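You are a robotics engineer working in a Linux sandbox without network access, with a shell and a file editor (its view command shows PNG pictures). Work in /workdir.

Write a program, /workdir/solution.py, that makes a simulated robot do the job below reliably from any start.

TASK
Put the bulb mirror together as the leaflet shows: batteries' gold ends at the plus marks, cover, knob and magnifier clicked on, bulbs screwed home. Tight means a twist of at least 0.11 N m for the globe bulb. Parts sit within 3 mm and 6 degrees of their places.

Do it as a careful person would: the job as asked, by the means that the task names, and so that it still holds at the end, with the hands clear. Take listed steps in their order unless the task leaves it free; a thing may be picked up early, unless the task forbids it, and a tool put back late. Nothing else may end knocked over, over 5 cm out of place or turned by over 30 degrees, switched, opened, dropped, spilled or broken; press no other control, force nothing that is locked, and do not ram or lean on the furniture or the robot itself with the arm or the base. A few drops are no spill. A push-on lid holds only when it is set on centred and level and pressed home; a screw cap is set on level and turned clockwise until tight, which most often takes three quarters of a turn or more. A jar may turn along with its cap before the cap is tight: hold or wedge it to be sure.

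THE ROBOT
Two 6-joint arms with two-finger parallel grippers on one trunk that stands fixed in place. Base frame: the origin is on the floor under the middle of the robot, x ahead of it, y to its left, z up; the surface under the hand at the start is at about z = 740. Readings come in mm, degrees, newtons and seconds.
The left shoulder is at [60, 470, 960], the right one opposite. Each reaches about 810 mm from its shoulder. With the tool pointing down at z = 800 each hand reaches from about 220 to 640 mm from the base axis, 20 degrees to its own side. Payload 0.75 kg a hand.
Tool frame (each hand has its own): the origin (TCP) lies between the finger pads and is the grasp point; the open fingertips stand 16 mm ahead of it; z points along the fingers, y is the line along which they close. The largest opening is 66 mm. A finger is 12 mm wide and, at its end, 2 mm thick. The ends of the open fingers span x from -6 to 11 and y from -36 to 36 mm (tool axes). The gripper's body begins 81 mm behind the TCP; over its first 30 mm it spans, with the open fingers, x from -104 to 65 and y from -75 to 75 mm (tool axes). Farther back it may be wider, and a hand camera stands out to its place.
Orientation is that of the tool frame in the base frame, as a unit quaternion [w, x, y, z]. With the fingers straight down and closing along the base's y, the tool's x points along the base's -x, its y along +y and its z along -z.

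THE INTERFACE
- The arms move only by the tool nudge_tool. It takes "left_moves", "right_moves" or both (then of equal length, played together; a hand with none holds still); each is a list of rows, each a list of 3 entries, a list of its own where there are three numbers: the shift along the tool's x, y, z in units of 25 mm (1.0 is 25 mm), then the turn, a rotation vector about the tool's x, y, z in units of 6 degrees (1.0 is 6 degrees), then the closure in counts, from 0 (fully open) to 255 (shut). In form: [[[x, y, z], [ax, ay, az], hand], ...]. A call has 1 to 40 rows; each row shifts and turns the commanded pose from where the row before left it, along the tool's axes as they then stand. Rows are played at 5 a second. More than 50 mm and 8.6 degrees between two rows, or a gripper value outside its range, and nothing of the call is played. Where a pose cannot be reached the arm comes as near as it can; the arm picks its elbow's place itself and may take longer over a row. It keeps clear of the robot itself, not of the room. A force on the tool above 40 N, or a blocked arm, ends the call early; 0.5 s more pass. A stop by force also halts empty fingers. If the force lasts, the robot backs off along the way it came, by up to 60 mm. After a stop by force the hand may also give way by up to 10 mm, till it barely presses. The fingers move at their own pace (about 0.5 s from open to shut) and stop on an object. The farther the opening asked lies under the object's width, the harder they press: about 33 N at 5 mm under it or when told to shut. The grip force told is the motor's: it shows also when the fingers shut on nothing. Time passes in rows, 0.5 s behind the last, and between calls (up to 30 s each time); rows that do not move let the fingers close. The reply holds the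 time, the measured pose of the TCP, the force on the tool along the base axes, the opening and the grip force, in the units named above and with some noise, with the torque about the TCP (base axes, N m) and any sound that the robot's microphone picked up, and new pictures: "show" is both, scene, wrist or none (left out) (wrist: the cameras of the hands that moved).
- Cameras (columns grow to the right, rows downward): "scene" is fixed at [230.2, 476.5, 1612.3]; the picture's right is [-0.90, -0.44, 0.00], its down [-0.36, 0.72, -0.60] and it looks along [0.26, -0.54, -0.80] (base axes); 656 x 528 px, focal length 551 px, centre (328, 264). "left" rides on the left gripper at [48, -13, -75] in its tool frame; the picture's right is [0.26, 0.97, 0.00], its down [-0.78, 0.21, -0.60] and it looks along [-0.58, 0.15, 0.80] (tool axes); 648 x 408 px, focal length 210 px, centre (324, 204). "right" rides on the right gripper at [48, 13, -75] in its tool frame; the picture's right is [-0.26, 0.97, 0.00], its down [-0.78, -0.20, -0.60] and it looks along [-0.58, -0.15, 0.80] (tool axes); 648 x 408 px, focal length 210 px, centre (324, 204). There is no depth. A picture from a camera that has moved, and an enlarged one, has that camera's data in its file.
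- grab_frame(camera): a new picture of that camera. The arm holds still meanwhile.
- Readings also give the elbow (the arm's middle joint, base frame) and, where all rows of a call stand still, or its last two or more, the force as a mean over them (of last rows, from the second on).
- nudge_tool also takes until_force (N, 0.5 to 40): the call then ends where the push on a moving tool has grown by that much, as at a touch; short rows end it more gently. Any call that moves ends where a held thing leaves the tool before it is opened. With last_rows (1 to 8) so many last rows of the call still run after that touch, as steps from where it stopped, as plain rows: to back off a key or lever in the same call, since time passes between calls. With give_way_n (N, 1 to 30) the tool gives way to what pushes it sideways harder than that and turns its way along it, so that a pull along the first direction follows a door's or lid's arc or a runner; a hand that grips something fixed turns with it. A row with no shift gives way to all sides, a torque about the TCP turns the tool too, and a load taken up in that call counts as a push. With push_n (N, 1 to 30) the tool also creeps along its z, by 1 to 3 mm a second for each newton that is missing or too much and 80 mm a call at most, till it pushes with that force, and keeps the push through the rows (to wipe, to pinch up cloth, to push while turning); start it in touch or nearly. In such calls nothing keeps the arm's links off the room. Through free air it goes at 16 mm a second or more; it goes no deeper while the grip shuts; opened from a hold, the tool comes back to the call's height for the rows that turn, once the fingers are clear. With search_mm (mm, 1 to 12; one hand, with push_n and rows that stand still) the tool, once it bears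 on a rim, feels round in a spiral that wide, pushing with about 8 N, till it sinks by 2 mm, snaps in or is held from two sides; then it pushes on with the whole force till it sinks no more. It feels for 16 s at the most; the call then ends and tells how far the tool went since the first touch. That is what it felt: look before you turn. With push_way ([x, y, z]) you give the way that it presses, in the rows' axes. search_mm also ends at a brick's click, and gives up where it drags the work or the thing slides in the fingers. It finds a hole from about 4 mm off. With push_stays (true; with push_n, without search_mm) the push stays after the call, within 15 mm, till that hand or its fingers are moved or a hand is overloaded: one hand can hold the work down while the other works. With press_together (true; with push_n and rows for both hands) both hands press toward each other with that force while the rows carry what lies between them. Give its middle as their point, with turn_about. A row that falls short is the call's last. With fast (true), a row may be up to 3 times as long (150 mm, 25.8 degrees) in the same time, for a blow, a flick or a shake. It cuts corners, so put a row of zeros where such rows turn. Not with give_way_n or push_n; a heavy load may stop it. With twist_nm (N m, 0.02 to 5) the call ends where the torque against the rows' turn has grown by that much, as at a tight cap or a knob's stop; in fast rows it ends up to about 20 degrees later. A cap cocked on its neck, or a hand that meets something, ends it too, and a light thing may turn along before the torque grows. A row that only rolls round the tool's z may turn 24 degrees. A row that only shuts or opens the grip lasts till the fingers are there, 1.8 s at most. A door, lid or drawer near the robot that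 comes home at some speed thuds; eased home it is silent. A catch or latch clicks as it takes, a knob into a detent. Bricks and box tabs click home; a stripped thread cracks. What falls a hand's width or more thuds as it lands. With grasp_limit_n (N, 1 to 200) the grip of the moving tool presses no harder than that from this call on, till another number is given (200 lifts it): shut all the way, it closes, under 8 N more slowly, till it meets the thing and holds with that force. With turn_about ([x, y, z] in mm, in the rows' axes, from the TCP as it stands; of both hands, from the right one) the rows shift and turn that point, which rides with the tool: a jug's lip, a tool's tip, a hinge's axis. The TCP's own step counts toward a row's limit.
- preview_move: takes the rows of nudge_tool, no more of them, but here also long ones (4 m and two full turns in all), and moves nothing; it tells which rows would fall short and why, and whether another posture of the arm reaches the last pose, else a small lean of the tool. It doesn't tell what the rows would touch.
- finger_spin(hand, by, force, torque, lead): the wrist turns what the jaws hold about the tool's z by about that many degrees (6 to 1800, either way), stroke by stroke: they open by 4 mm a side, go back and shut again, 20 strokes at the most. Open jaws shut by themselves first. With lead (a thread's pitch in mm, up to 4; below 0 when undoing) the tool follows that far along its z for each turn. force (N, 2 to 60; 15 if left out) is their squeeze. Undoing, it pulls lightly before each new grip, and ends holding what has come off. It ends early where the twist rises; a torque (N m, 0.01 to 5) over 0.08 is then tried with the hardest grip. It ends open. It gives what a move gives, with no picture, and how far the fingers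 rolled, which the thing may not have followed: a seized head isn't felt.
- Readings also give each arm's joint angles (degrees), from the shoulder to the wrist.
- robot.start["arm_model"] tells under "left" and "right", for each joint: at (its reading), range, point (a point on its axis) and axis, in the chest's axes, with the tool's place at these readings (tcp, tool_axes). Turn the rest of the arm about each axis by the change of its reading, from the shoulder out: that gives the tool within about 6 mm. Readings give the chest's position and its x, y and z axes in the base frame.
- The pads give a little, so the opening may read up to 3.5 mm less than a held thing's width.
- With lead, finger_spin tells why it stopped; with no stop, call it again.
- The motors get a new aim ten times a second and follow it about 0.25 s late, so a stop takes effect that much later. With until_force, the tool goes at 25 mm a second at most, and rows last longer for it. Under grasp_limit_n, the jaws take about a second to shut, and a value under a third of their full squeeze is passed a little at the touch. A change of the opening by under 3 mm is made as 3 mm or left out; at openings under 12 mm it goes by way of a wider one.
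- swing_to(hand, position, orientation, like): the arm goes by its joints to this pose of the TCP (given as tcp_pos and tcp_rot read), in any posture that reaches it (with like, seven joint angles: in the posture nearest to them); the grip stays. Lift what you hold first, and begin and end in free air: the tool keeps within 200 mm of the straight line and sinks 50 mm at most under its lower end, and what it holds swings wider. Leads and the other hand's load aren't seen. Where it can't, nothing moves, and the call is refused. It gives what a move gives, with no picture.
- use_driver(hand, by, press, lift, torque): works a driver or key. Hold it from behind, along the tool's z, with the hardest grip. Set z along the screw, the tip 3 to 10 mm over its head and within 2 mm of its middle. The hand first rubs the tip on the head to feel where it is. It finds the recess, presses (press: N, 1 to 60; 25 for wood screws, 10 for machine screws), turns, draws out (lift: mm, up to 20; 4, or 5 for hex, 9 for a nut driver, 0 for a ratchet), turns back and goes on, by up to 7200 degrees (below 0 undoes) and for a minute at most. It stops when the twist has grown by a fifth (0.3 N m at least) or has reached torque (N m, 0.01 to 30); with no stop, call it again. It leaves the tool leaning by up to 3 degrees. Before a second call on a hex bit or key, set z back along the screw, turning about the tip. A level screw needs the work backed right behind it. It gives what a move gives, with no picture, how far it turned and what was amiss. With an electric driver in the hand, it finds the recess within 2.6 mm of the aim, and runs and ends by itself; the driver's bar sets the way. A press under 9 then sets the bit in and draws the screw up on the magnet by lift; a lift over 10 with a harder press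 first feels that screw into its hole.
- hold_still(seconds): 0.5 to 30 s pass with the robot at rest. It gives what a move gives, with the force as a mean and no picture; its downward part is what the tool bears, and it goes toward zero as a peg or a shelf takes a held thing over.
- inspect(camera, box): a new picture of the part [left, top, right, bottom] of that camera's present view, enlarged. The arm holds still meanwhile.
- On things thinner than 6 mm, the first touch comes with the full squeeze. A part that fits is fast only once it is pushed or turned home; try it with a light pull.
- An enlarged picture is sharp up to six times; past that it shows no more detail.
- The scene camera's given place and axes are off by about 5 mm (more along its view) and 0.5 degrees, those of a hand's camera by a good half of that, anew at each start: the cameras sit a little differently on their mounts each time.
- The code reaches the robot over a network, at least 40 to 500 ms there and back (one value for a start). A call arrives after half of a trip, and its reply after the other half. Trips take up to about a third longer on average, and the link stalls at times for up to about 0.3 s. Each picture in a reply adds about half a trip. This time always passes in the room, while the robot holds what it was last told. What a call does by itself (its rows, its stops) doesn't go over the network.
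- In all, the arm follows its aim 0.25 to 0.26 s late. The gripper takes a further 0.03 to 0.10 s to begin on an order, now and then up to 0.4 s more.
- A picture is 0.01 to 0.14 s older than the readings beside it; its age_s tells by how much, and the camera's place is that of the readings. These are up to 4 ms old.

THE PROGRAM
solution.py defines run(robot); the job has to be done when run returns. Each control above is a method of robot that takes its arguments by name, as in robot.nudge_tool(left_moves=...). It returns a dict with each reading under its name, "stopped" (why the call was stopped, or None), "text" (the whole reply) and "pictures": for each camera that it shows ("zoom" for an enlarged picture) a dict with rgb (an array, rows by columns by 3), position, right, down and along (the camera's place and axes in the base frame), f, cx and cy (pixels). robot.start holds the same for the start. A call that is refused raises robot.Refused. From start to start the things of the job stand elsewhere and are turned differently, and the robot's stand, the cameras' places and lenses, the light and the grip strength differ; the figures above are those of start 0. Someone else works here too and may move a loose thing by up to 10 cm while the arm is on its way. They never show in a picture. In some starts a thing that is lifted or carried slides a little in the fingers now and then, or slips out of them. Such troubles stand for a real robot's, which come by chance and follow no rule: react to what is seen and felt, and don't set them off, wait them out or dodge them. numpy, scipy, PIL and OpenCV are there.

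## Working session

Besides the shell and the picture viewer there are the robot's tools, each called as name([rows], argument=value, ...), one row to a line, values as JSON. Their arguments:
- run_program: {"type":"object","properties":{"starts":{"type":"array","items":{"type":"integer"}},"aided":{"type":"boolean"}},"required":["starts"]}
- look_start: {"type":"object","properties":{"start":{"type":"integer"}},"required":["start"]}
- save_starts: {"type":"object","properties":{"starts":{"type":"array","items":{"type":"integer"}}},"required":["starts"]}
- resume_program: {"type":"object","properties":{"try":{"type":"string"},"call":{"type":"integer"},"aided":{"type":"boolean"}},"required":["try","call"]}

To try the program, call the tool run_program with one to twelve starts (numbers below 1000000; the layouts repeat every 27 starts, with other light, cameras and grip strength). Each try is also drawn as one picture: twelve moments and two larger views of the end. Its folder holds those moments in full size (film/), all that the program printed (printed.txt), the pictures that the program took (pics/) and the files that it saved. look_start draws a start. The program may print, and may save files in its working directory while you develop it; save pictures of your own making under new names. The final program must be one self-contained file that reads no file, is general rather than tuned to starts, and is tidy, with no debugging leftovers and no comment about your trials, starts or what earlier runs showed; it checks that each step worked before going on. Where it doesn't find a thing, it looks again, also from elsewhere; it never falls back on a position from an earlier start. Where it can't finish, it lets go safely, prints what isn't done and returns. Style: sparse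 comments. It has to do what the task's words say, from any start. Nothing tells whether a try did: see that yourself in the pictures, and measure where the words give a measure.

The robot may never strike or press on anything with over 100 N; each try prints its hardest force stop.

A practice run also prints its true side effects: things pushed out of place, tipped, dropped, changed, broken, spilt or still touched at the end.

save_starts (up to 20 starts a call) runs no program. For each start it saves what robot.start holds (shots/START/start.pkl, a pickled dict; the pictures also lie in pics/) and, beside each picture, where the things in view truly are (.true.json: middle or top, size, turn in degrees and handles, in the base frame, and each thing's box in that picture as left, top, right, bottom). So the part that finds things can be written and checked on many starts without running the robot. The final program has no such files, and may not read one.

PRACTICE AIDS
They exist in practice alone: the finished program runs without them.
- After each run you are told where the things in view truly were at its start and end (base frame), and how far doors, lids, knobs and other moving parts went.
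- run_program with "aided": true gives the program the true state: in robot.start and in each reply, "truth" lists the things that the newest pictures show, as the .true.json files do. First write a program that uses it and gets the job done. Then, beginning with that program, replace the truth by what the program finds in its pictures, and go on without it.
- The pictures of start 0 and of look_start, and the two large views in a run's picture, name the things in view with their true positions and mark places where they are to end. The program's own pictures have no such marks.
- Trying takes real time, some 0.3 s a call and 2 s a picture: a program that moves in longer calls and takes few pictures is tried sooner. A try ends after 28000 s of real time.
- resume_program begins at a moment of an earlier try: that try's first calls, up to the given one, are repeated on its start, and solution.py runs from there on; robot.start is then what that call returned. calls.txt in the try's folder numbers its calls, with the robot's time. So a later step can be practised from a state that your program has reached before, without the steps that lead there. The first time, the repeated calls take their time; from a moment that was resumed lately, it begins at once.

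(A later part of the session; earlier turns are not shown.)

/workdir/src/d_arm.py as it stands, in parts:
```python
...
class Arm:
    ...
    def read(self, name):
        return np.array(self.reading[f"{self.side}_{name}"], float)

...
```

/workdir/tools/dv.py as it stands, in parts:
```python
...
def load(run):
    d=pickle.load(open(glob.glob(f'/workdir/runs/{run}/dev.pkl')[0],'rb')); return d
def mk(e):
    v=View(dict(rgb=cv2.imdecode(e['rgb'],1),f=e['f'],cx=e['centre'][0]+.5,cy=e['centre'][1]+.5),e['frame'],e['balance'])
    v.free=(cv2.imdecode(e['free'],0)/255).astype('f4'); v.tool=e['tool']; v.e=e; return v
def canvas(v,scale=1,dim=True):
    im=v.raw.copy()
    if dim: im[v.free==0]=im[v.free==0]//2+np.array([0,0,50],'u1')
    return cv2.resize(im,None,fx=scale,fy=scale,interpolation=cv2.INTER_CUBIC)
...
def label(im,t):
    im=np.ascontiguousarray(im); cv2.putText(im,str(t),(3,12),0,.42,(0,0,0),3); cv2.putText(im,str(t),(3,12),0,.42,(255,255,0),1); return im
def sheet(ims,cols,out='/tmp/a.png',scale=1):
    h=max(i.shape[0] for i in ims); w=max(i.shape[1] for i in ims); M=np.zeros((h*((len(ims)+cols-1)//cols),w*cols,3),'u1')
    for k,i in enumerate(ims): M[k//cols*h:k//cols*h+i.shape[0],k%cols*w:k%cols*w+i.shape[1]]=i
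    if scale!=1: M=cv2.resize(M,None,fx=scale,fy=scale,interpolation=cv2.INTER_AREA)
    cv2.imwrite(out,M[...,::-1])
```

```bash
cd /workdir && cat src/c_models.py src/d_arm.py
```

```text
# ---------------------------------------------------------------- shapes

BRIGHTER, DARKER, BLUER = (0.3, 0.35, 0.35), (-0.4, -0.3, -0.3), (-0.3, 0.3, 1.0)


def circle(radius, z=0.0, count=48):
    a = np.linspace(0, 2 * math.pi, count, endpoint=False)
    return np.column_stack([radius * np.cos(a), radius * np.sin(a), np.full(count, z)])


def lathe(*rings):
    return np.vstack([circle(radius, z) for radius, z in rings])


def box(x, y, z):
    return np.array([(a, b, c) for a in x for b in y for c in z], float)


def rounded(x0, x1, y0, y1, radius, z=0.0, spacing=4.0):
    """Points and outward normals round a rectangle with round corners."""
    corners = [(x1 - radius, y1 - radius), (x0 + radius, y1 - radius),
               (x0 + radius, y0 + radius), (x1 - radius, y0 + radius)]
    points, normals = [], []
    for k, corner in enumerate(corners):
        a, b = np.array([*corner, z]), np.array([*corners[(k + 1) % 4], z])
        for normal in about(EZ, 90 * k + np.arange(0, 91, 22.5)) @ EX:
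            points.append(a + radius * normal)
            normals.append(normal)
        for u in np.linspace(0, 1, int(norm(b - a) / spacing) + 2)[1:-1]:
            points.append(a + (b - a) * u + radius * normal)
            normals.append(normal)
    return np.array(points), np.array(normals)


def flat_edge(frame, points, normals, style):
    return apply(frame, points), np.cross(EZ, normals) @ frame[:3, :3].T, style


# The fingers, in the tool's frame, for the +y finger with y counted from its tip.
FINGER_EDGES = [((15.2, 17.4, -19.1), (8.3, 3.5, 14.2), 24), ((5.4, 0.05, 16.7), (0.5, 0.05, 16.7), 5),
                ((-2.9, 0.3, 13.6), (-23.2, 5.8, -44.0), 34)]
FINGER_PIECES = [np.array([(7.9, 0, 16.7), (7.9, 2.8, 16.7), (-2, 0, 16.7), (-2, 2.8, 16.7),
                           (18, 4, -30), (17.5, 22, -30), (-18, 4.5, -30), (-18, 22, -30)]),
                 np.array([(17, 4, -28), (17, 36, -26), (-18, 4.5, -30), (-18, 36, -26),
                           (24, 8, -50), (23, 50, -42), (27, 8, -80), (27, 75, -80), (-36, 7, -80), (-36, 75, -80)])]


def fingers(width):
    return [(piece + [0, width / 2, 0]) * [1, side, 1] for piece in FINGER_PIECES for side in (1, -1)]


def finger_edges(width):
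    points, ways = [], []
    for side in (1, -1):
        for a, b, count in FINGER_EDGES:
            points.append((np.linspace(a, b, count) + [0, width / 2, 0]) * [1, side, 1])
            ways.append(np.tile(unit(np.subtract(b, a)) * [side, 1, side], (count, 1)))
    return np.vstack(points), np.vstack(ways)


# The mirror, in its own frame: the origin is the middle of its top face.
MIRROR_TOP = TABLE + 26
SOCKET_TOP = 17.6
LEFT_SOCKETS = [np.array([-118.0, y, 0]) for y in (90, 25, -40)]
RIGHT_SOCKETS = [np.array([118.0, y, 0]) for y in (90, 25, -40)]
SOCKETS = LEFT_SOCKETS + RIGHT_SOCKETS
BODY_EDGE = rounded(-150, 150, -118, 118, 12.3, spacing=6)
FRAME_EDGE = rounded(-86, 86, -59, 109, 6.2)
GLASS_EDGE = rounded(-83, 83, -56, 106, 3.2, 0.2, spacing=6)
HOLDER_EDGE = rounded(-90, 30, -103, -81, 2, spacing=5)


def mirror_edges(view, frame):
    eye = apply(inv(frame), view.eye)
    yield flat_edge(frame, *FRAME_EDGE, (None, "white", BLUER))

    points, normals = GLASS_EDGE
    wide = norm(view.project(apply(frame, points + 3 * normals)) - view.project(apply(frame, points)), axis=1) > 4
    yield flat_edge(frame, points[wide], normals[wide], (None, "copper", (1, 0, -1)))

    points, normals = BODY_EDGE
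    outward = ((eye - points) * normals).sum(1)
    points = points - 1.6 * np.where((outward < -eye[2])[:, None], normals, EZ)
    yield flat_edge(frame, points[outward < 0], normals[outward < 0], ("white", None, DARKER))
    open_side = outward > 0.35 * eye[2]
    yield flat_edge(frame, points[open_side] - 24.4 * EZ, normals[open_side], ("grey", "other", (-1.5, 1, 0.3)))

    points, normals = HOLDER_EDGE
    far = ((eye - points) * normals).sum(1) < 0
    plain = ~far | ((abs(normals[:, 1]) > 0.99) & (abs(abs(points[:, 0] + 30) - 28.5) < 8))
    yield flat_edge(frame, (points + 3 * np.outer(far, EZ))[plain], normals[plain], ("dark", "white", BRIGHTER))

    rim = circle(1, 0, 20)
    for socket in SOCKETS:
        if view.f * 25 / norm(eye - socket) > 18:
            yield flat_edge(frame, socket + 12.3 * rim + SOCKET_TOP * EZ, rim, (None, "white", BRIGHTER))


def mirror_probes(view):
    white = view.layer("white")
    copper = cv2.dilate(view.layer("copper"), np.ones((3, 3)))
    face = np.vstack([rounded(-143, 143, -113, 113.5, 10, spacing=14)[0], rounded(-95, 95, -68, 113.5, 6, spacing=14)[0]])
    return [(face, white, 1.0), (rounded(-162, 162, -130, 130, 20, -8, 14)[0], 1 - white, 0.7),
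            (rounded(-76, 76, -49, 99, 3, spacing=16)[0], 1 - white, 0.4),
            (rounded(-84.5, 84.5, -57.5, 107.5, 5, spacing=10)[0], copper, 0.5),
            (rounded(-84, 24, -97, -87, 2, 5, spacing=12)[0], 1 - white, 0.3)]


# ---------------------------------------------------------------- the arms

UPPER_ARM, FOREARM, HAND = 305.9, 300.0, 199.75
OPENING = 66.0
# How far joint zeros, the shoulder's seat and the tool's seat may be off their readings.
ARM_DOUBT = np.array([1.2, 0.6, 0.7, 3, 1.5, 1.2, 0.3, 0.3, 0.3, 4, 3, 1.5, 0.3, 0.3, 0.3, 0.6, 0.6, 0.8])
JOINT_PLAY = np.array([0.04, 0.04, 0.06, 0.1, 0.1, 0.1])
FRICTION = np.array([0.15, 1.15, 0.4, 0.15, 0.27, 0.25])
STIFFNESS = np.array([2.3, 4.0, 3.0, 2.3, 2.3, 0.8])
SAG = np.array([0, 1.5, -0.3, 0, 0.03, 0])


class Trouble(Exception):
    pass


def forward(q):
    """Tool pose and elbow, seen from the shoulder, for swivel, shoulder, elbow, twist, bend and roll."""
    swivel = about(EZ, q[..., 0])
    elbow = UPPER_ARM * (swivel @ about(EY, q[..., 1]))[..., 2]
    forearm = swivel @ about(EY, q[..., 1] + 90 - q[..., 2])
    turn = forearm @ about(EX, q[..., 3]) @ about(EY, q[..., 4] + 90) @ about(EZ, q[..., 5])
    return pose(turn, elbow + FOREARM * forearm[..., 0] + HAND * turn[..., 2]), elbow


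def backward(frame):
    wrist = frame[..., :3, 3] - HAND * frame[..., :3, 2]
    far = np.clip(norm(wrist, axis=-1), 50, UPPER_ARM + FOREARM - 0.1)
    swivel = heading(wrist)
    elbow = np.degrees(np.arccos((UPPER_ARM ** 2 + FOREARM ** 2 - far ** 2) / (2 * UPPER_ARM * FOREARM)))
    shoulder = angle(wrist, EZ) - np.degrees(np.arccos((UPPER_ARM ** 2 + far ** 2 - FOREARM ** 2) / (2 * UPPER_ARM * far)))
    turn = (about(EZ, swivel) @ about(EY, shoulder + 90 - elbow)).swapaxes(-1, -2) @ frame[..., :3, :3]
    twist, bend = np.degrees(np.arctan2(turn[..., 1, 2], -turn[..., 2, 2])), angle(turn[..., 2], EX)
    roll = heading(((about(EX, twist) @ about(EY, bend + 90)).swapaxes(-1, -2) @ turn)[..., 0])
    return np.stack([swivel, shoulder, elbow, twist, bend, roll], -1)


def leeway(q):
    """Degrees left before the first joint comes to the end of its useful range."""
    low, high = np.array([-110, -25, 50, -110, 14, -170]), np.array([110, 80, 163, 110, 122, 170])
    return np.minimum(q - low, high - q).min(-1)


def between(a, b, count):
    shares = np.arange(1, count + 1)[:, None] / count
    return pose(a[:3, :3] @ rot(shares * rotvec(inv(a) @ b)), a[:3, 3] + shares * (b - a)[:3, 3])


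class Arm:
    """One arm. Poses are true ones in the base frame; joints are as the motors read them."""

    def __init__(self, robot, side):
        self.robot, self.side, self.reading = robot, side, dict(robot.start)
        self.sign = sign = 1 if side == "left" else -1
        self.shoulder = np.add(robot.start["arm_model"][side]["point"][1], robot.start["chest position"]).round()
        self.given_mount = pose([[0.2562 * sign, -0.7757, -0.5768], [0.9666, 0.2053 * sign, 0.1531 * sign],
                                 [0, -0.5968, 0.8024]], (48.2, -12.75 * sign, -74.8))
        self.mount = self.given_mount
        self.bias = self.read("tcp_pos") - self.shoulder - self.reported(robot.start["pictures"][side])[:3, 3]
        self.errors = np.zeros(18)
        self.lead = np.array([-SAG, FRICTION - SAG, -FRICTION - SAG])
        self.closure = 0
        self.note(robot.start)
        self.aim, self.aim_known = self.q, False

    def read(self, name):
        return np.array(self.reading[f"{self.side}_{name}"], float)

    def reported(self, picture):
        return shift(-self.shoulder) @ View.given(picture) @ inv(self.given_mount)

    def note(self, reply):
        self.reading.update(reply)
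        w, *xyz = self.read("tcp_rot")
        tool = pose(Rotation.from_quat([*xyz, w]).as_matrix(), self.read("tcp_pos") - self.bias - self.shoulder)

        def misfit(q):
            frame, elbow = forward(q)
            return np.r_[step_of(inv(tool) @ frame) * [2, 2, 2, 1, 1, 1], elbow + self.shoulder - self.read("elbow")]

        q = backward(tool)
        for _ in range(2):
            q = q - np.linalg.lstsq(slopes_of(misfit, q), misfit(q), rcond=1e-3)[0]
        self.q, self.width = q, float(self.read("width"))

    def call(self, control, **arguments):
        reply = getattr(self.robot, control)(**arguments)
        self.note(reply)
        return reply

    def frame_at(self, q, errors=None):
        errors = self.errors if errors is None else errors
        return shift(self.shoulder) @ moved(errors[6:12]) @ forward(q + errors[:6])[0] @ moved(errors[12:])

    def joints_for(self, frame):
        seat = shift(self.shoulder) @ moved(self.errors[6:12])
        return backward(inv(seat) @ frame @ inv(moved(self.errors[12:]))) - self.errors[:6]

    @property
    def frame(self):
        return self.frame_at(self.q)

    def pointing(self, place, way, roll=0):
        """The tool pose at this place whose z points this way, with the wrist at this roll."""
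        frame = pose(swing(EZ, way), place)
        return frame @ pose(about(EZ, roll - self.joints_for(frame)[..., 5]))

    def command(self, aims, rest=0, **options):
        """Plays the motors' aims as rows. A stop ends it."""
        rows = []
        for aim in aims:
            for count in range(1, 60):
                frames = forward(np.linspace(self.aim, aim, count + 1))[0]
                steps = step_of(inv(frames[:-1]) @ frames[1:])
                if norm(steps[:, :3], axis=1).max() < 8.4 and norm(steps[:, 3:], axis=1).max() < 48:
                    break
            rows += [[(step[3:] / 25).tolist(), (step[:3] / 6).tolist(), self.closure] for step in steps]
            self.aim = aim
        rows += [[[0, 0, 0], [0, 0, 0], self.closure]] * rest
        show = options.pop("show", "none")
        while True:
            part, rows = rows[:40], rows[40:]
            reply = self.call("nudge_tool", **{self.side + "_moves": part}, show="none" if rows else show, **options)
            if reply["stopped"] or "out of reach" in reply["text"]:
                self.forget_aim()
            if reply["stopped"] or not rows:
                return reply

    def forget_aim(self):
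        self.aim, self.aim_known = self.q, False

    def renew_aim(self):
        """In free air, makes the commanded pose a known one again."""
        if not self.aim_known:
            frame = forward(self.q - SAG)[0]
            x, y, z, w = Rotation.from_matrix(frame[:3, :3]).as_quat()
            try:
                self.call("swing_to", hand=self.side, position=(frame[:3, 3] + self.shoulder).tolist(), orientation=[w, x, y, z])
            except self.robot.Refused:
                return
            self.aim, self.aim_known = backward(frame), True

    def follow(self, path, learn=True, **options):
        """Follows a path of joint angles, aiming ahead of each joint by what friction holds it back."""
        mark, way, aims, each = self.q, np.zeros(6, int), [], np.arange(6)
        for q in path:
            moves = abs(q - mark) > 0.09
            way, mark = np.where(moves, np.sign(q - mark), way).astype(int), np.where(moves, q, mark)
            aims.append(q + self.lead[way, each])
        reply = self.command(aims, **options)
        if learn and self.aim_known and not reply["stopped"]:
            self.lead[way, each] += abs(way) * np.clip(0.45 * (path[-1] - self.q), -0.3, 0.3)
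            usual = np.outer([0, 1, -1], FRICTION) - SAG
            self.lead = np.clip(self.lead, usual - FRICTION - 0.25, usual + FRICTION + 0.25)
        return reply

    def line(self, start, goal, pace):
        step = step_of(inv(start) @ goal)
        frames = between(start, goal, int(max(norm(step[3:]) / pace, norm(step[:3]) / 5)) + 1)
        if norm(step[3:]) > 6:
            frames = np.concatenate([frames[:-1], between([start, *frames][-2], goal, 4)[[1, 2, 3]]])
        return list(self.joints_for(frames))

    def go(self, goal, pace=20, **options):
        return self.follow(self.line(self.frame, goal, pace), **options)

    def travel(self, goal, height, **options):
        """Rises to the height, swings over and comes straight down on the goal."""
        if not self.aim_known:
            self.go(shift(0, 0, max(0, min(height - self.frame[2, 3], 40))) @ self.frame, learn=False)
            self.renew_aim()
        start = self.frame
        up, over = (shift(0, 0, max(0, height - frame[2, 3])) @ frame for frame in (start, goal))
        a, b = self.joints_for(up), self.joints_for(over)
        path = self.line(start, up, 30) if up[2, 3] > start[2, 3] + 1 else []
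        count = int(max(abs(b - a).max() / 7, norm((over - up)[:3, 3]) / 36)) + 1
        path += list(np.linspace(a, b, count + 1)[1:])
        path += self.line(over, goal, 25) if over[2, 3] > goal[2, 3] + 1 else []
        reply = self.follow(path, learn=False, **options)
        if reply["stopped"]:
            raise Trouble(f"the {self.side} arm was stopped on its way: {reply['stopped']}")
        return reply

    def settle(self, goal, point=(0, 0, 0), within=0.8, tries=6):
        """Brings a point of the tool to where the goal has it; the height matters less."""
        for _ in range(tries):
            miss = apply(self.frame, point) - apply(goal, point)
            if norm(miss * [1, 1, 0.4]) < within and norm(rotvec(inv(goal) @ self.frame)) < 1:
                return True
            self.go(goal)
        return False

    def bear(self, frame, point, force, **options):
        """Leans straight down with this force on what is under a point of the tool."""
        q = self.joints_for(frame)
        torque = -force * np.degrees(slopes_of(lambda x: apply(self.frame_at(x), point), q)[2]) / 1000
        return self.command([q - SAG + FRICTION * np.tanh(2 * torque) + torque / STIFFNESS], **options)

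    def grip(self, opening, **options):
        self.closure = int(round(255 * (1 - np.clip(opening, 0, OPENING) / OPENING)))
        return self.command([], rest=1, **options)
```

```bash
cd /workdir && cat src/e_rig.py src/dev.py tools/dv.py tools/lg
```

```text
# ---------------------------------------------------------------- cameras and their calibration

def mount_by_fingers(arm, view):
    """The hand camera's true place, from where the fingers show in its picture."""
    points, ways = finger_edges(arm.width)
    tool = view.frame @ inv(arm.mount)
    placed, dark = apply(tool, points), view.layer("dark")
    pixels = view.project(placed)
    along = unit(view.project(apply(tool, points + 0.05 * ways)) - pixels)
    out = np.column_stack([-along[:, 1], along[:, 0]])
    beside = [apply(inv(tool), view.eye + view.ray(pixels + k * out) * view.depth(placed)[:, None]) for k in (-3, 3, -8, 9)]
    start = search(view, zip(beside, (dark, 1 - dark) * 2, (1, 1, 0.5, 0.5)), tool, (0.1, 0.1, 0.1, 3, 3, 3))[0]

    def edges(_, frame):
        yield apply(frame, points), ways @ frame[:3, :3].T, ("dark", None, BRIGHTER)

    fit = Fit([view], edges, start, (0.25, 0.25, 0.25, 4, 4, 4), (4, 3, 2))
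    return inv(fit.pose) @ view.frame, fit.share


class Rig:
    """Both arms and the cameras. Every look at the mirror also teaches how far their readings are off."""

    LEFT, RIGHT, SCENE, MIRROR = slice(0, 18), slice(18, 36), slice(36, 42), slice(42, 45)

    def __init__(self, robot):
        self.robot = robot
        self.left, self.right = self.arms = Arm(robot, "left"), Arm(robot, "right")
        self.state = np.zeros(45)
        self.left.errors, self.right.errors = self.state[self.LEFT], self.state[self.RIGHT]
        self.spread = spread_of(np.r_[ARM_DOUBT, ARM_DOUBT, 0.5, 0.5, 0.5, 5, 5, 7, 50, 50, 20])
        self.balance = {name: View(picture).table_colour() for name, picture in robot.start["pictures"].items()}
        self.overview = robot.start["pictures"]["scene"]

    def mirror_at(self, state):
        x, y, turn = state[self.MIRROR]
        return flat(x, y, MIRROR_TOP, turn)

    @property
    def mirror(self):
        return self.mirror_at(self.state)

    def expect_mirror(self, frame, doubt):
        self.state[self.MIRROR] = *frame[:2, 3], heading(frame[:, 0])
        self.spread[self.MIRROR], self.spread[:, self.MIRROR] = 0, 0
        self.spread[self.MIRROR, self.MIRROR] = spread_of([doubt, doubt, doubt / 2.5])

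    def scene_view(self, picture):
        given = View.given(picture)
        view = View(picture, given @ moved(self.state[self.SCENE]), self.balance["scene"])
        view.frame_at, view.arm = lambda state: given @ moved(state[self.SCENE]), None
        for arm in self.arms:
            for piece in arm_pieces(arm):
                view.hide(piece)
        return view

    def hand_view(self, arm, picture, masked=True):
        q, part = backward(arm.reported(picture)), self.LEFT if arm is self.left else self.RIGHT
        view = View(picture, arm.frame_at(q) @ arm.mount, self.balance[arm.side])
        view.frame_at, view.arm, view.tool = lambda state: arm.frame_at(q, state[part]) @ arm.mount, arm, arm.frame_at(q)
        for piece in fingers(arm.width) if masked else ():
            view.hide(apply(view.tool, piece))
        return view

    def look(self, arm, reply=None):
        reply = reply if reply and reply["pictures"] else arm.call("grab_frame", camera=arm.side)
        return self.hand_view(arm, reply["pictures"][arm.side])

    def zoom(self, points):
        """An enlarged scene picture that holds these points."""
        whole = self.scene_view(self.overview)
        pixels, size = whole.project(points), np.array([whole.width, whole.height])
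        half = size / 2 * np.clip((np.ptp(pixels, axis=0) / size).max(), 1 / 6, 1)
        middle = np.clip((pixels.min(0) + pixels.max(0)) / 2, half, size - half)
        box = [int(v) for v in np.r_[middle - half, middle + half].round()]
        return self.scene_view(self.robot.inspect(camera="scene", box=box)["pictures"]["zoom"])

    def fit_mirror(self, view, least=0.8):
        """Fits the mirror in a view and learns from it. Gives its pose as this view has it, or None."""
        def misfit(state, seen):
            return step_of(inv(seen) @ inv(view.frame_at(state)) @ self.mirror_at(state))

        def foresee(state, seen):
            slopes = slopes_of(lambda x: misfit(x, seen), state)
            play = np.r_[JOINT_PLAY, np.zeros(12), JOINT_PLAY, np.zeros(21)]
            return slopes, slopes @ spread_of(play) @ slopes.T + spread_of([0.05, 0.05, 0.05, 0.2, 0.2, 0.2])

        slopes, noise = foresee(self.state, inv(view.frame) @ self.mirror)
        slack = 2 * (slopes @ self.spread @ slopes.T + noise) + spread_of([0.3, 0.3, 0.3, 1, 1, 1])
        fit = Fit([view], mirror_edges, self.mirror, slack)
        for _ in range(3):
            if fit.share < 0.87:
                start = search(view, mirror_probes(view), self.mirror, slack)[0]
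                fit = max(fit, Fit([view], mirror_edges, self.mirror, slack, start=start), key=lambda f: f.share)
        view.fit = fit
        if fit.share < least or fit.hits < 40:
            return None
        seen, state = inv(view.frame) @ fit.pose, self.state
        for _ in range(3):
            slopes, noise = foresee(state, seen)
            gain = self.spread @ slopes.T @ inv(slopes @ self.spread @ slopes.T + noise + inv(fit.firmness))
            state = self.state + gain @ (slopes @ (state - self.state) - misfit(state, seen))
        self.state[:] = state
        self.spread -= gain @ slopes @ self.spread
        view.frame = view.frame_at(state)
        if view.arm:
            view.tool = view.frame @ inv(view.arm.mount)
        return view.frame @ seen

    def park(self, arm):
        """Takes the arm to where it hides least of the table from the scene camera."""
        view = View(self.overview)
        choices = []
        for x, y, z in [(x, y, z) for x in (200, 280) for y in (240, 330, 420, 510) for z in (940, 1020)]:
            goal = arm.pointing([x, arm.sign * y, z], -EZ)
            view.free[:] = 1
            for piece in arm_pieces(arm, arm.joints_for(goal)):
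                view.hide(piece)
            if leeway(arm.joints_for(goal)) > 0:
                choices.append((view.sees(GROUND[WORKPLACE]).mean() + y * 1e-5, x, y, z))
        _, x, y, z = max(choices)
        goal = arm.pointing([x, arm.sign * y, z], -EZ)
        if norm((goal - arm.frame)[:3, 3]) > 30:
            arm.travel(goal, 930)
            arm.renew_aim()

    def find_mirror(self):
        """Looks for the mirror anywhere on the table, from above and then from each hand."""
        for arm in self.arms:
            self.park(arm)
        for arm in (None, self.right, self.left):
            if arm:
                view = self.look(arm, arm.travel(arm.pointing([380, arm.sign * 120, 1030], -EZ), 1000, rest=2, show="wrist"))
            else:
                self.overview = self.robot.grab_frame(camera="scene")["pictures"]["scene"]
                view = self.scene_view(self.overview)
            self.expect_mirror(sweep(view, mirror_probes(view), MIRROR_TOP), 12)
            found = self.fit_mirror(view if arm else self.zoom(apply(self.mirror, box((-175, 175), (-140, 140), (0,)))), 0.7)
            if arm:
                self.park(arm)
            if found is not None:
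                return
        raise Trouble("the mirror was not found")

    def viewpoint(self, arm, roll, height):
        """A pose near this roll and height from which the hand's camera has the mirror well in view."""
        count, mirror = 600, self.mirror
        places = mirror[:3, 3] + CHANCE.uniform([-230, -220, height - 10], [10, 220, height + 10], (count, 3))
        ways = unit(CHANCE.normal(0, 0.25, (count, 3)) * [1, 1, 0] - EZ)
        frames = arm.pointing(places, ways, roll + CHANCE.uniform(-20, 20, count))
        eye = View(self.robot.start["pictures"][arm.side], arm.mount)
        for piece in fingers(OPENING):
            eye.hide(piece)
        marks = apply(inv(frames) @ mirror, FRAME_EDGE[0][::4])
        score = eye.sees(marks).mean(1) + eye.sees(apply(inv(frames) @ mirror, BODY_EDGE[0][::4])).mean(1)
        score -= norm(marks.mean(1), axis=1) / 250 + angle(ways, -EZ) / 100
        return frames[np.argmax(score - 9 * (leeway(arm.joints_for(frames)) < 4))]

    def calibrate(self, arm):
        mounts, good = [], 0
        for roll, height in [(0, 190), (60, 110), (130, 110), (0, 90), (-60, 110), (-130, 110), (-30, 140), (30, 140), (0, 170)]:
            reply = arm.travel(self.viewpoint(arm, roll, height), MIRROR_TOP + 90, rest=2, show="wrist")
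            mount, share = mount_by_fingers(arm, self.hand_view(arm, reply["pictures"][arm.side], masked=False))
            if share > 0.6:
                mounts.append(step_of(inv(arm.given_mount) @ mount))
                arm.mount = arm.given_mount @ moved(np.median(mounts, axis=0))
            good += self.fit_mirror(self.look(arm, reply)) is not None
            if good == 6:
                break
        if good < 3 or not mounts:
            raise Trouble(f"the {arm.side} hand's camera could not be calibrated")


WORKPLACE = (abs(GROUND[..., 0] - 540) < 230) & (abs(GROUND[..., 1] + 100) < 540)


def arm_pieces(arm, q=None):
    """Convex pieces that together hold the arm."""
    q = arm.q if q is None else q
    tool, elbow = arm.frame_at(q), arm.shoulder + forward(q)[1]
    wrist, ball = apply(tool, -HAND * EZ), 55 * np.vstack([np.eye(3), -np.eye(3), box(*[(-0.6, 0.6)] * 3)])
    return [np.vstack([arm.shoulder + 1.3 * ball, elbow + ball]), np.vstack([elbow + ball, wrist + ball]),
            apply(tool, box((-104, 70), (-75, 75), (-170, -70))), apply(tool, box((-20, 20), (-50, 50), (-70, 17)))]


# ---- development harness (not part of the final program)
import pickle, time, traceback, sys
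np.set_printoptions(precision=2, suppress=True, linewidth=220)
_LOG = open('log.txt', 'w')
def log(*a):
    print(f'[{DEV["n"]:4d} {DEV["t"]:6.1f}]', *a, file=_LOG); _LOG.flush()
DEV = dict(n=0, t=0, rec=[], truth={}, views=[])
class Spy:
    def __init__(s, robot): s.r = robot; s.start = robot.start; s.Refused = robot.Refused; DEV['truth'] = robot.start.get('truth', [])
    def __getattr__(s, name):
        def f(**k):
            r = getattr(s.r, name)(**k); DEV['n'] += 1; DEV['t'] = r.get('time_s', DEV['t'])
            if r.get('truth') and r.get('pictures'): DEV['truth'] = r['truth']
            DEV['rec'].append((DEV['n'], name, k, {a: b for a, b in r.items() if a not in ('pictures', 'truth')}))
            extra = [l for l in r.get('text', '').split('\n') if not l.startswith(('left_', 'right_', 'time_s', 'chest', 'left joints', 'right joints', 'stops so far')) and name not in ('inspect', 'grab_frame')]
            if extra and any(extra): log('   text:', name, ' | '.join(extra)[:400])
            return r
        return f
def keep(tag, view, **more):
    DEV['views'].append(dict(tag=tag, n=DEV['n'], rgb=cv2.imencode('.png', view.raw)[1], frame=view.frame.copy(), f=view.f, centre=view.centre, balance=view.balance,
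        free=cv2.imencode('.png', (view.free * 255).astype('u1'))[1], tool=getattr(view, 'tool', None), side=view.arm.side if getattr(view, 'arm', None) else 'scene',
        width=view.arm.width if getattr(view, 'arm', None) else None, truth=DEV['truth'], **more))
def dump():
    pickle.dump(DEV, open('dev.pkl', 'wb'))
def _spy_fit(self, view, *a, _f=Rig.fit_mirror, **k):
    before = self.mirror.copy(); frame0 = view.frame.copy()
    out = _f(self, view, *a, **k)
    cam = step_of(inv(frame0 @ inv(view.fit.pose) @ before) @ frame0) if 0 else None
    tool = getattr(view, 'tool', view.frame)[:3, 3]
    log('fit_mirror', view.arm.side if view.arm else 'scene', 'share %.2f hits %d' % (view.fit.share, view.fit.hits), 'innov', step_of(inv(before) @ view.fit.pose),
        'resid', None if out is None else step_of(inv(self.mirror) @ out), 'M', self.state[42:])
    keep('mirror', view, mirror=self.mirror if out is None else out, fit=view.fit.pose, share=view.fit.share, frame0=frame0)
    return out
Rig.fit_mirror = _spy_fit
def truth(name): return [t for t in DEV['truth'] if name in t['name']]
def save_rig(rig, **more):
    return dict(state=rig.state.copy(), spread=rig.spread.copy(), balance=rig.balance, arms=[{k: v for k, v in a.__dict__.items() if k not in ('robot', 'reading', 'errors')} for a in rig.arms], **more)
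def pin(rig):
    t = truth('mirror')[0]; H = np.eye(45)[42:]; z = np.r_[t['centre'][:2], t['yaw']] - rig.state[42:]; z[2] = wrap(z[2])
    K = rig.spread @ H.T @ inv(H @ rig.spread @ H.T + np.eye(3) * .1); rig.state += K @ z; rig.spread -= K @ H @ rig.spread
def show_truth(*names):
    for n in names:
        for t in truth(n): log('   truth', t['name'], t['centre'], t['yaw'], t['tilt'], t['foot_top_z'], {k: v for k, v in t.items() if k not in ('name', 'centre', 'yaw', 'tilt', 'foot_top_z', 'size', 'box')})
def status(arm, ref, tag=''):
    log(tag, 'off', (arm.frame - ref)[:3, 3].round(1), 'rot', rotvec(arm.frame[:3, :3] @ ref[:3, :3].T).round(1), 'F', arm.read('wrist_force'), 'T', arm.read('wrist_torque'), 'w', arm.width, 'g', arm.read('finger_force'), 'e', arm.aim - arm.q)
    DEV.setdefault('status', []).append((tag, arm.side, arm.q.copy(), arm.aim.copy(), arm.read('wrist_force'), arm.read('wrist_torque')))
def load_rig(robot, blob):
    import base64
    d = pickle.loads(base64.b64decode(blob)); rig = Rig(robot); rig.state[:] = d['state']; rig.spread[:] = d['spread']
    for a, e in zip(rig.arms, d['arms']): a.mount = e['mount']
    return rig
import pickle,glob,sys,time
for f in sorted(glob.glob('/workdir/src/[a-w]_*.py')): exec(compile(open(f).read(),f,'exec'))
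np.set_printoptions(precision=2,suppress=True,linewidth=200)
def load(run):
    d=pickle.load(open(glob.glob(f'/workdir/runs/{run}/dev.pkl')[0],'rb')); return d
def mk(e):
    v=View(dict(rgb=cv2.imdecode(e['rgb'],1),f=e['f'],cx=e['centre'][0]+.5,cy=e['centre'][1]+.5),e['frame'],e['balance'])
    v.free=(cv2.imdecode(e['free'],0)/255).astype('f4'); v.tool=e['tool']; v.e=e; return v
def canvas(v,scale=1,dim=True):
    im=v.raw.copy()
    if dim: im[v.free==0]=im[v.free==0]//2+np.array([0,0,50],'u1')
    return cv2.resize(im,None,fx=scale,fy=scale,interpolation=cv2.INTER_CUBIC)
def dots(im,v,P,col=(255,0,255),scale=1,r=12):
    for u,s in zip(v.project(P),v.sees(P)):
        if s: cv2.circle(im,tuple((((u+.5)*scale-.5)*16).astype(int)),r,col,-1,16,4)
def draw(im,v,model,T,col=(255,0,255),scale=1):
    for P,W,st in model(v,T):
        if len(P): dots(im,v,P,col,scale)
    return im
def crop(im,v,p,mm,size=260,scale=1):
    u=(v.project(np.array(p,float))+.5)*scale; r=mm*v.f/max(v.depth(np.array(p,float)),20)*scale; k=size/(2*r)
    return cv2.warpAffine(im,np.array([[k,0,size/2-k*u[0]],[0,k,size/2-k*u[1]]]),(size,size),flags=cv2.INTER_CUBIC)
def label(im,t):
    im=np.ascontiguousarray(im); cv2.putText(im,str(t),(3,12),0,.42,(0,0,0),3); cv2.putText(im,str(t),(3,12),0,.42,(255,255,0),1); return im
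def sheet(ims,cols,out='/tmp/a.png',scale=1):
    h=max(i.shape[0] for i in ims); w=max(i.shape[1] for i in ims); M=np.zeros((h*((len(ims)+cols-1)//cols),w*cols,3),'u1')
    for k,i in enumerate(ims): M[k//cols*h:k//cols*h+i.shape[0],k%cols*w:k%cols*w+i.shape[1]]=i
    if scale!=1: M=cv2.resize(M,None,fx=scale,fy=scale,interpolation=cv2.INTER_AREA)
    cv2.imwrite(out,M[...,::-1])
#!/bin/bash
cat /workdir/runs/$1/log.txt | sed 's/  */ /g; s/\[ /[/g; s/ \]/]/g; s/\. /.0 /g; s/\.\]/]/g' | cut -c1-${2:-260}
```

```bash
cd /workdir && cat src/exp.py && cat tools/fake.py && cat tools/mont.py && ls start0/pics shots/0 shots/0/pics pics && python -c "
import json;d=json.load(open('shots/0/pics/'+sorted(__import__('os').listdir('shots/0/pics'))[-1])) if 0 else None
import glob
for f in glob.glob('shots/0/**/*scene*.true.json',recursive=True):
    for t in json.load(open(f)) if isinstance(json.load(open(f)),list) else json.load(open(f))['things']: print(t)
"
```

```text
DOWN = np.diag([-1., 1, -1])
def snap(rig, arm, tag, reply=None, **k):
    v = rig.look(arm, reply); keep(tag, v, **k); return v
def near(name, p):
    for t in truth(name):
        if norm(np.array(t['centre'][:2]) - p[:2]) < 60: log('   truth', t['name'], t['centre'], t['yaw'], t['tilt'], t['foot_top_z'])
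def st(arm, ref, tag):
    log(tag, (arm.frame - ref)[:3, 3].round(1), 'rot', rotvec(arm.frame[:3, :3] @ ref[:3, :3].T).round(1), 'F', arm.read('wrist_force'), 'w', arm.width)
    DEV.setdefault('status', []).append((tag, arm.side, arm.q.copy(), arm.aim.copy(), arm.read('wrist_force'), arm.read('wrist_torque')))
def xplan(arm, P, T, contact, height, tilts, yaws, spins):
    G = np.array([shift(0, 0, height) @ pose(about(EZ, y) @ DOWN @ about(EY, t)) @ shift(-np.array(contact, float)) for t in tilts for y in yaws])
    pen = np.repeat(np.abs(tilts), len(yaws)) * .2
    Ts = T @ pose(about(EZ, np.array(spins, float)))
    sc = np.minimum(np.minimum(leeway(arm.joints_for(P @ G))[None], leeway(arm.joints_for(Ts[:, None] @ G))), 4) - pen - abs(arm.joints_for(Ts[:, None] @ G)[..., 5]) * .003 - abs(arm.joints_for(P @ G)[..., 5]) * .003
    i, j = np.unravel_index(sc.argmax(), sc.shape); log('plan', sc.max(), arm.joints_for(P @ G[j]), arm.joints_for(Ts[i] @ G[j]), 'tilt', angle(G[j][:3, 2], -EZ))
    return P @ G[j], Ts[i] @ G[j], inv(G[j])
def xpick(rig, arm, G, name, opening=66):
    arm.closure = 0
    snap(rig, arm, name + ' hover', arm.travel(shift(0, 0, 75) @ G, 880, rest=2, show='wrist'))
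    arm.grip(opening)
    snap(rig, arm, name + ' low', arm.go(shift(0, 0, 30) @ G, rest=2, show='wrist'))
    arm.go(shift(0, 0, 6) @ G); arm.settle(G, tries=3); st(arm, G, 'grasp')
    arm.grip(0); st(arm, G, 'shut'); here = arm.frame
    snap(rig, arm, name + ' held', arm.go(shift(0, 0, 50) @ arm.frame, rest=2, show='wrist')); near(name, G[:3, 3])
    return inv(G) @ here
def xover(rig, arm, S, name, above, point):
    v = snap(rig, arm, name + ' over', arm.travel(shift(0, 0, above + 25) @ S, 870, rest=2, show='wrist'))
    arm.go(shift(0, 0, above + 4) @ S); arm.settle(shift(0, 0, above) @ S, point); st(arm, S, 'above'); v = snap(rig, arm, name + ' above'); near(name, S[:3, 3])
def xsearch(arm, S, force, mm=5):
    r = arm.call('nudge_tool', **{arm.side + '_moves': [[[0, 0, 0], [0, 0, 0], arm.closure]] * 3}, push_n=force, search_mm=mm, push_way=(-arm.frame[2, :3]).tolist()); arm.forget_aim(); st(arm, S, 'searched')
def xleave(rig, arm, name, opening):
    arm.grip(opening); here = arm.frame
    snap(rig, arm, name + ' left', arm.go(shift(0, 0, 45) @ here, rest=2, show='wrist', learn=False)); near(name, here[:3, 3]); arm.renew_aim()
TIP = np.array([2.9, 0, 16.7])
def xpress(rig, arm, S, top, name):
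    arm.grip(0); G = pose(S[:3, :3], top) @ shift(-TIP)
    arm.go(shift(0, 0, 8) @ G); arm.go(shift(0, 0, 2) @ G)
    for f in (5, 10, 15, 20, 25, 30):
        r = arm.bear(G, TIP, f); st(arm, G, 'bear%d' % f)
        if 'heard' in r['text']: break
    snap(rig, arm, name + ' done', arm.go(shift(0, 0, 45) @ G, rest=2, show='wrist')); near(name, top); near('mirror', rig.mirror[:3, 3])
def run(robot):
    robot = Spy(robot)
    try:
        rig = load_rig(robot, STATE0); rig.park(rig.left); arm = rig.right; M = rig.mirror
        G, S, held = xplan(arm, flat(386, -294, 740, 0), M @ shift(85, -92, 1), (2.6, 0, 11), 9, [0], range(0, 360, 15), range(0, 360, 15))
        S = S @ xpick(rig, arm, G, 'knob', 45)
        xover(rig, arm, shift(2, -2, 0) @ S, 'knob', 9, held[:3, 3]); xsearch(arm, S, 10); xleave(rig, arm, 'knob', 42)
        xpress(rig, arm, S, apply(M, [85, -92, 17]), 'knob')
        G, S, held = xplan(arm, flat(580, -515, 787, 0), M @ shift(118, 25, 45), (2.6, 0, 7), 0, [-27], range(0, 360, 10), range(0, 360, 10))
        S = S @ xpick(rig, arm, G, 'bulb', 56); tip = apply(held, [0, 0, -42])
        xover(rig, arm, S, 'bulb', 18, tip)
        for d in (13, 9, 5, 1):
            arm.follow([arm.joints_for(shift(0, 0, d) @ S)], learn=False); st(arm, S, 'd%+d' % d)
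        snap(rig, arm, 'bulb in'); near('bulb', S[:3, 3])
        xleave(rig, arm, 'bulb', 54)
        G = arm.pointing(apply(M, [118, 25, 54]), -EZ, 0)
        snap(rig, arm, 'bulb regrasp', arm.travel(shift(0, 0, 40) @ G, 860, rest=2, show='wrist')); near('bulb', S[:3, 3])
        arm.go(shift(0, 0, 6) @ G); arm.settle(G); st(arm, G, 'regrasp')
        for k in range(5):
            r = arm.call('finger_spin', hand='right', by=360, force=15, torque=0.14, lead=2.8); st(arm, G, 'spin'); snap(rig, arm, 'spun'); near('bulb', S[:3, 3]); arm.forget_aim()
            if 'nothing' in r['text']: break
        arm.closure = 0; rig.park(arm); arm = rig.left
        for P, x in ((flat(347, 133, 747, -170), -58.5), (flat(491, 73, 747, 1), -1.5)):
            G, S, held = xplan(arm, P, M @ shift(x, -92, 10), (2.6, 0, 11.5), 0, range(-40, 41, 2), [0, 180], [0])
            S = S @ xpick(rig, arm, G, 'battery', 32)
            xover(rig, arm, S, 'battery', 15, held[:3, 3])
            for d in (10, 6, 3):
                arm.follow([arm.joints_for(shift(0, 0, d) @ S)], learn=False); st(arm, S, 'd%+d' % d)
            for f in (4, 8, 12):
                arm.bear(shift(0, 0, (arm.frame - S)[2, 3]) @ S, held[:3, 3], f); st(arm, S, 'bear%d' % f)
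            arm.follow([arm.q], learn=False); xleave(rig, arm, 'battery', 24)
            xpress(rig, arm, S, apply(M, [x, -92, 17]), 'battery')
        G, S, held = xplan(arm, flat(437, 219, 745, 106), M @ shift(-30, -92, 0), (2.6, 0, 9), 14, range(-40, 41, 2), [0, 180], [0, 180])
        S = S @ xpick(rig, arm, G, 'cover', 46)
        xover(rig, arm, S, 'cover', 20, held[:3, 3])
        for d in (15, 10, 6, 3):
            arm.follow([arm.joints_for(shift(0, 0, d) @ S)], learn=False); st(arm, S, 'd%+d' % d)
        for f in (4, 8, 12):
            arm.bear(shift(0, 0, (arm.frame - S)[2, 3]) @ S, held[:3, 3], f); st(arm, S, 'bear%d' % f)
        arm.follow([arm.q], learn=False); xleave(rig, arm, 'cover', 42)
        xpress(rig, arm, S, apply(M, [-30, -92, 22]), 'cover')
    except Exception:
        log(traceback.format_exc()); print(traceback.format_exc())
    dump()
# offline smoke test: ideal robot that replays start pictures
import pickle,sys,os,tempfile
os.chdir(tempfile.mkdtemp()); print(os.getcwd())
g={}; exec(open('/workdir/solution.py').read(),g); np=g['np']
class R:
    class Refused(Exception): pass
    def __init__(s,k):
        s.start=pickle.load(open(f'/workdir/shots/{k}/start.pkl','rb'))
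for k in map(int,sys.argv[1:]):
    r=R(k); rig=g['Rig'](r); a=rig.left
    print(k,a.q,a.bias,a.shoulder,rig.balance)
    print(abs(a.joints_for(a.frame)-a.q).max(), g['leeway'](a.q))
    v=rig.scene_view(rig.overview); import time; t=time.time(); M=g['sweep'](v,g['mirror_probes'](v),766); print(M[:2,3],g['heading'](M[:,0]),time.time()-t)
    rig.expect_mirror(M,12); t=time.time(); print(rig.fit_mirror(v,.6) is not None,v.fit.share,rig.state[42:],time.time()-t)
    t=time.time(); print(a.joints_for(rig.viewpoint(a,60,110)),time.time()-t)
#!/usr/bin/env python3
import sys
from PIL import Image, ImageDraw
import os
out=sys.argv[1]; cols=int(sys.argv[2]); scale=float(sys.argv[3]); fs=sys.argv[4:]
ims=[Image.open(f).convert('RGB') for f in fs]
ims=[im.resize((int(im.width*scale),int(im.height*scale)),Image.LANCZOS) if scale!=1 else im for im in ims]
w=max(i.width for i in ims); h=max(i.height for i in ims)
rows=(len(ims)+cols-1)//cols
M=Image.new('RGB',(w*cols,h*rows))
for j,(im,f) in enumerate(zip(ims,fs)):
    ImageDraw.Draw(im).text((3,3),os.path.basename(f)[:-4],fill=(255,255,0))
    M.paste(im,((j%cols)*w,(j//cols)*h))
M.save(out)
pics:

shots/0:
pics
start.pkl

shots/0/pics:
000_left.json
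000_left.png
000_left.true.json
000_right.json
000_right.png
000_right.true.json
000_scene.json
000_scene.png
000_scene.true.json

start0/pics:
000_left.json
000_left.png
000_right.json
000_right.png
000_scene.json
000_scene.png
{'name': 'bulb mirror', 'centre': [525.0, -100.0, 762.0], 'size': [300.0, 236.0, 44.0], 'yaw': -90.0, 'tilt': 0, 'foot_top_z': [740.0, 784.0], 'box': [236, 189, 376, 346]}
{'name': 'battery', 'centre': [347.0, 133.0, 747.0], 'size': [50.0, 14.0, 14.0], 'yaw': -170.0, 'tilt': 0, 'foot_top_z': [740.0, 754.0], 'box': [344, 393, 375, 410]}
{'name': 'battery', 'centre': [491.0, 73.0, 747.0], 'size': [50.0, 14.0, 14.0], 'yaw': 1.0, 'tilt': 0, 'foot_top_z': [740.0, 754.0], 'box': [286, 330, 314, 348]}
{'name': 'battery cover', 'centre': [437.0, 219.0, 756.0], 'size': [126.0, 29.0, 22.0], 'yaw': 106.0, 'tilt': 0, 'foot_top_z': [745.0, 766.0], 'box': [268, 382, 303, 464]}
{'name': 'dimmer knob', 'centre': [386.0, -294.0, 748.0], 'size': [28.0, 27.0, 16.0], 'yaw': -58.0, 'tilt': 0, 'foot_top_z': [740.0, 756.0]}
{'name': 'round magnifier', 'centre': [506.0, -521.0, 755.0], 'size': [56.0, 55.0, 20.0], 'yaw': 7.0, 'tilt': 0, 'foot_top_z': [745.0, 765.0], 'box': [401, 124, 426, 144]}
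{'name': 'globe bulb', 'centre': [526.0, 309.0, 762.0], 'size': [38.0, 38.0, 61.0], 'yaw': 63.0, 'tilt': 81, 'foot_top_z': [738.0, 785.0], 'box': [190, 429, 226, 462]}
{'name': 'globe bulb', 'centre': [595.0, 297.0, 760.0], 'size': [38.0, 38.0, 61.0], 'yaw': 105.0, 'tilt': 73, 'foot_top_z': [729.0, 791.0], 'box': [161, 402, 187, 440]}
{'name': 'globe bulb', 'centre': [587.0, 152.0, 775.0], 'size': [38.0, 38.0, 61.0], 'yaw': -85.0, 'tilt': 0, 'foot_top_z': [745.0, 806.0], 'box': [215, 331, 238, 355]}
{'name': 'globe bulb', 'centre': [543.0, -378.0, 760.0], 'size': [38.0, 38.0, 61.0], 'yaw': -85.0, 'tilt': 72, 'foot_top_z': [730.0, 790.0], 'box': [363, 159, 385, 176]}
{'name': 'globe bulb', 'centre': [521.0, -449.0, 760.0], 'size': [38.0, 38.0, 61.0], 'yaw': -173.0, 'tilt': 73, 'foot_top_z': [729.0, 791.0], 'box': [385, 137, 404, 161]}
{'name': 'globe bulb', 'centre': [580.0, -515.0, 775.0], 'size': [38.0, 38.0, 61.0], 'yaw': -85.0, 'tilt': 0, 'foot_top_z': [745.0, 806.0], 'box': [376, 109, 387, 128]}
{'name': 'battery tray', 'centre': [536.0, 213.0, 749.0], 'size': [210.0, 260.0, 19.0], 'yaw': -85.0, 'tilt': 0, 'foot_top_z': [740.0, 759.0], 'box': [138, 321, 329, 484]}
```

View /workdir/start0/pics/000_scene.png

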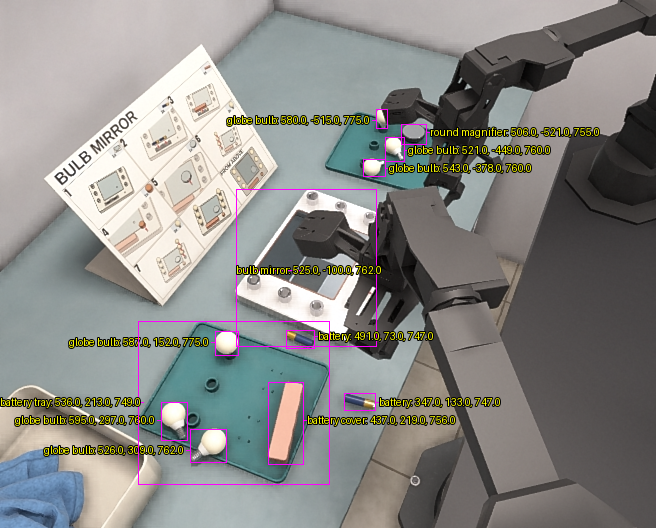

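```bash
cd /workdir && cat > /tmp/v1.py <<'E'
exec(open('/workdir/tools/dv.py').read())
d=load('015_start0')
print([(i,e['tag']) for i,e in enumerate(d['views'])])
ims=[label(canvas(mk(e),dim=False),f"{i} {e['tag']}") for i,e in enumerate(d['views'])]
sel=[i for i,e in enumerate(d['views']) if e['tag'].startswith('bulb')]
sheet([ims[i] for i in sel][:9],3,'/tmp/a.png',0.85)
sel=[i for i,e in enumerate(d['views']) if e['tag'].startswith('battery')][:7]+[i for i,e in enumerate(d['views']) if e['tag'].startswith('cover')][:5]
sheet([ims[i] for i in sel][:12],3,'/tmp/b.png',0.85)
E
python /tmp/v1.py
```

```text
[(0, 'knob hover'), (1, 'knob low'), (2, 'knob held'), (3, 'knob over'), (4, 'knob above'), (5, 'knob left'), (6, 'knob done'), (7, 'bulb hover'), (8, 'bulb low'), (9, 'bulb held'), (10, 'bulb over'), (11, 'bulb above'), (12, 'bulb in'), (13, 'bulb left'), (14, 'bulb regrasp'), (15, 'spun'), (16, 'spun'), (17, 'spun'), (18, 'spun'), (19, 'spun'), (20, 'battery hover'), (21, 'battery low'), (22, 'battery held'), (23, 'battery over'), (24, 'battery above'), (25, 'battery left'), (26, 'battery done'), (27, 'battery hover'), (28, 'battery low'), (29, 'battery held'), (30, 'battery over'), (31, 'battery above'), (32, 'battery left'), (33, 'battery done'), (34, 'cover hover'), (35, 'cover low'), (36, 'cover held'), (37, 'cover over'), (38, 'cover above'), (39, 'cover left'), (40, 'cover done')]
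```

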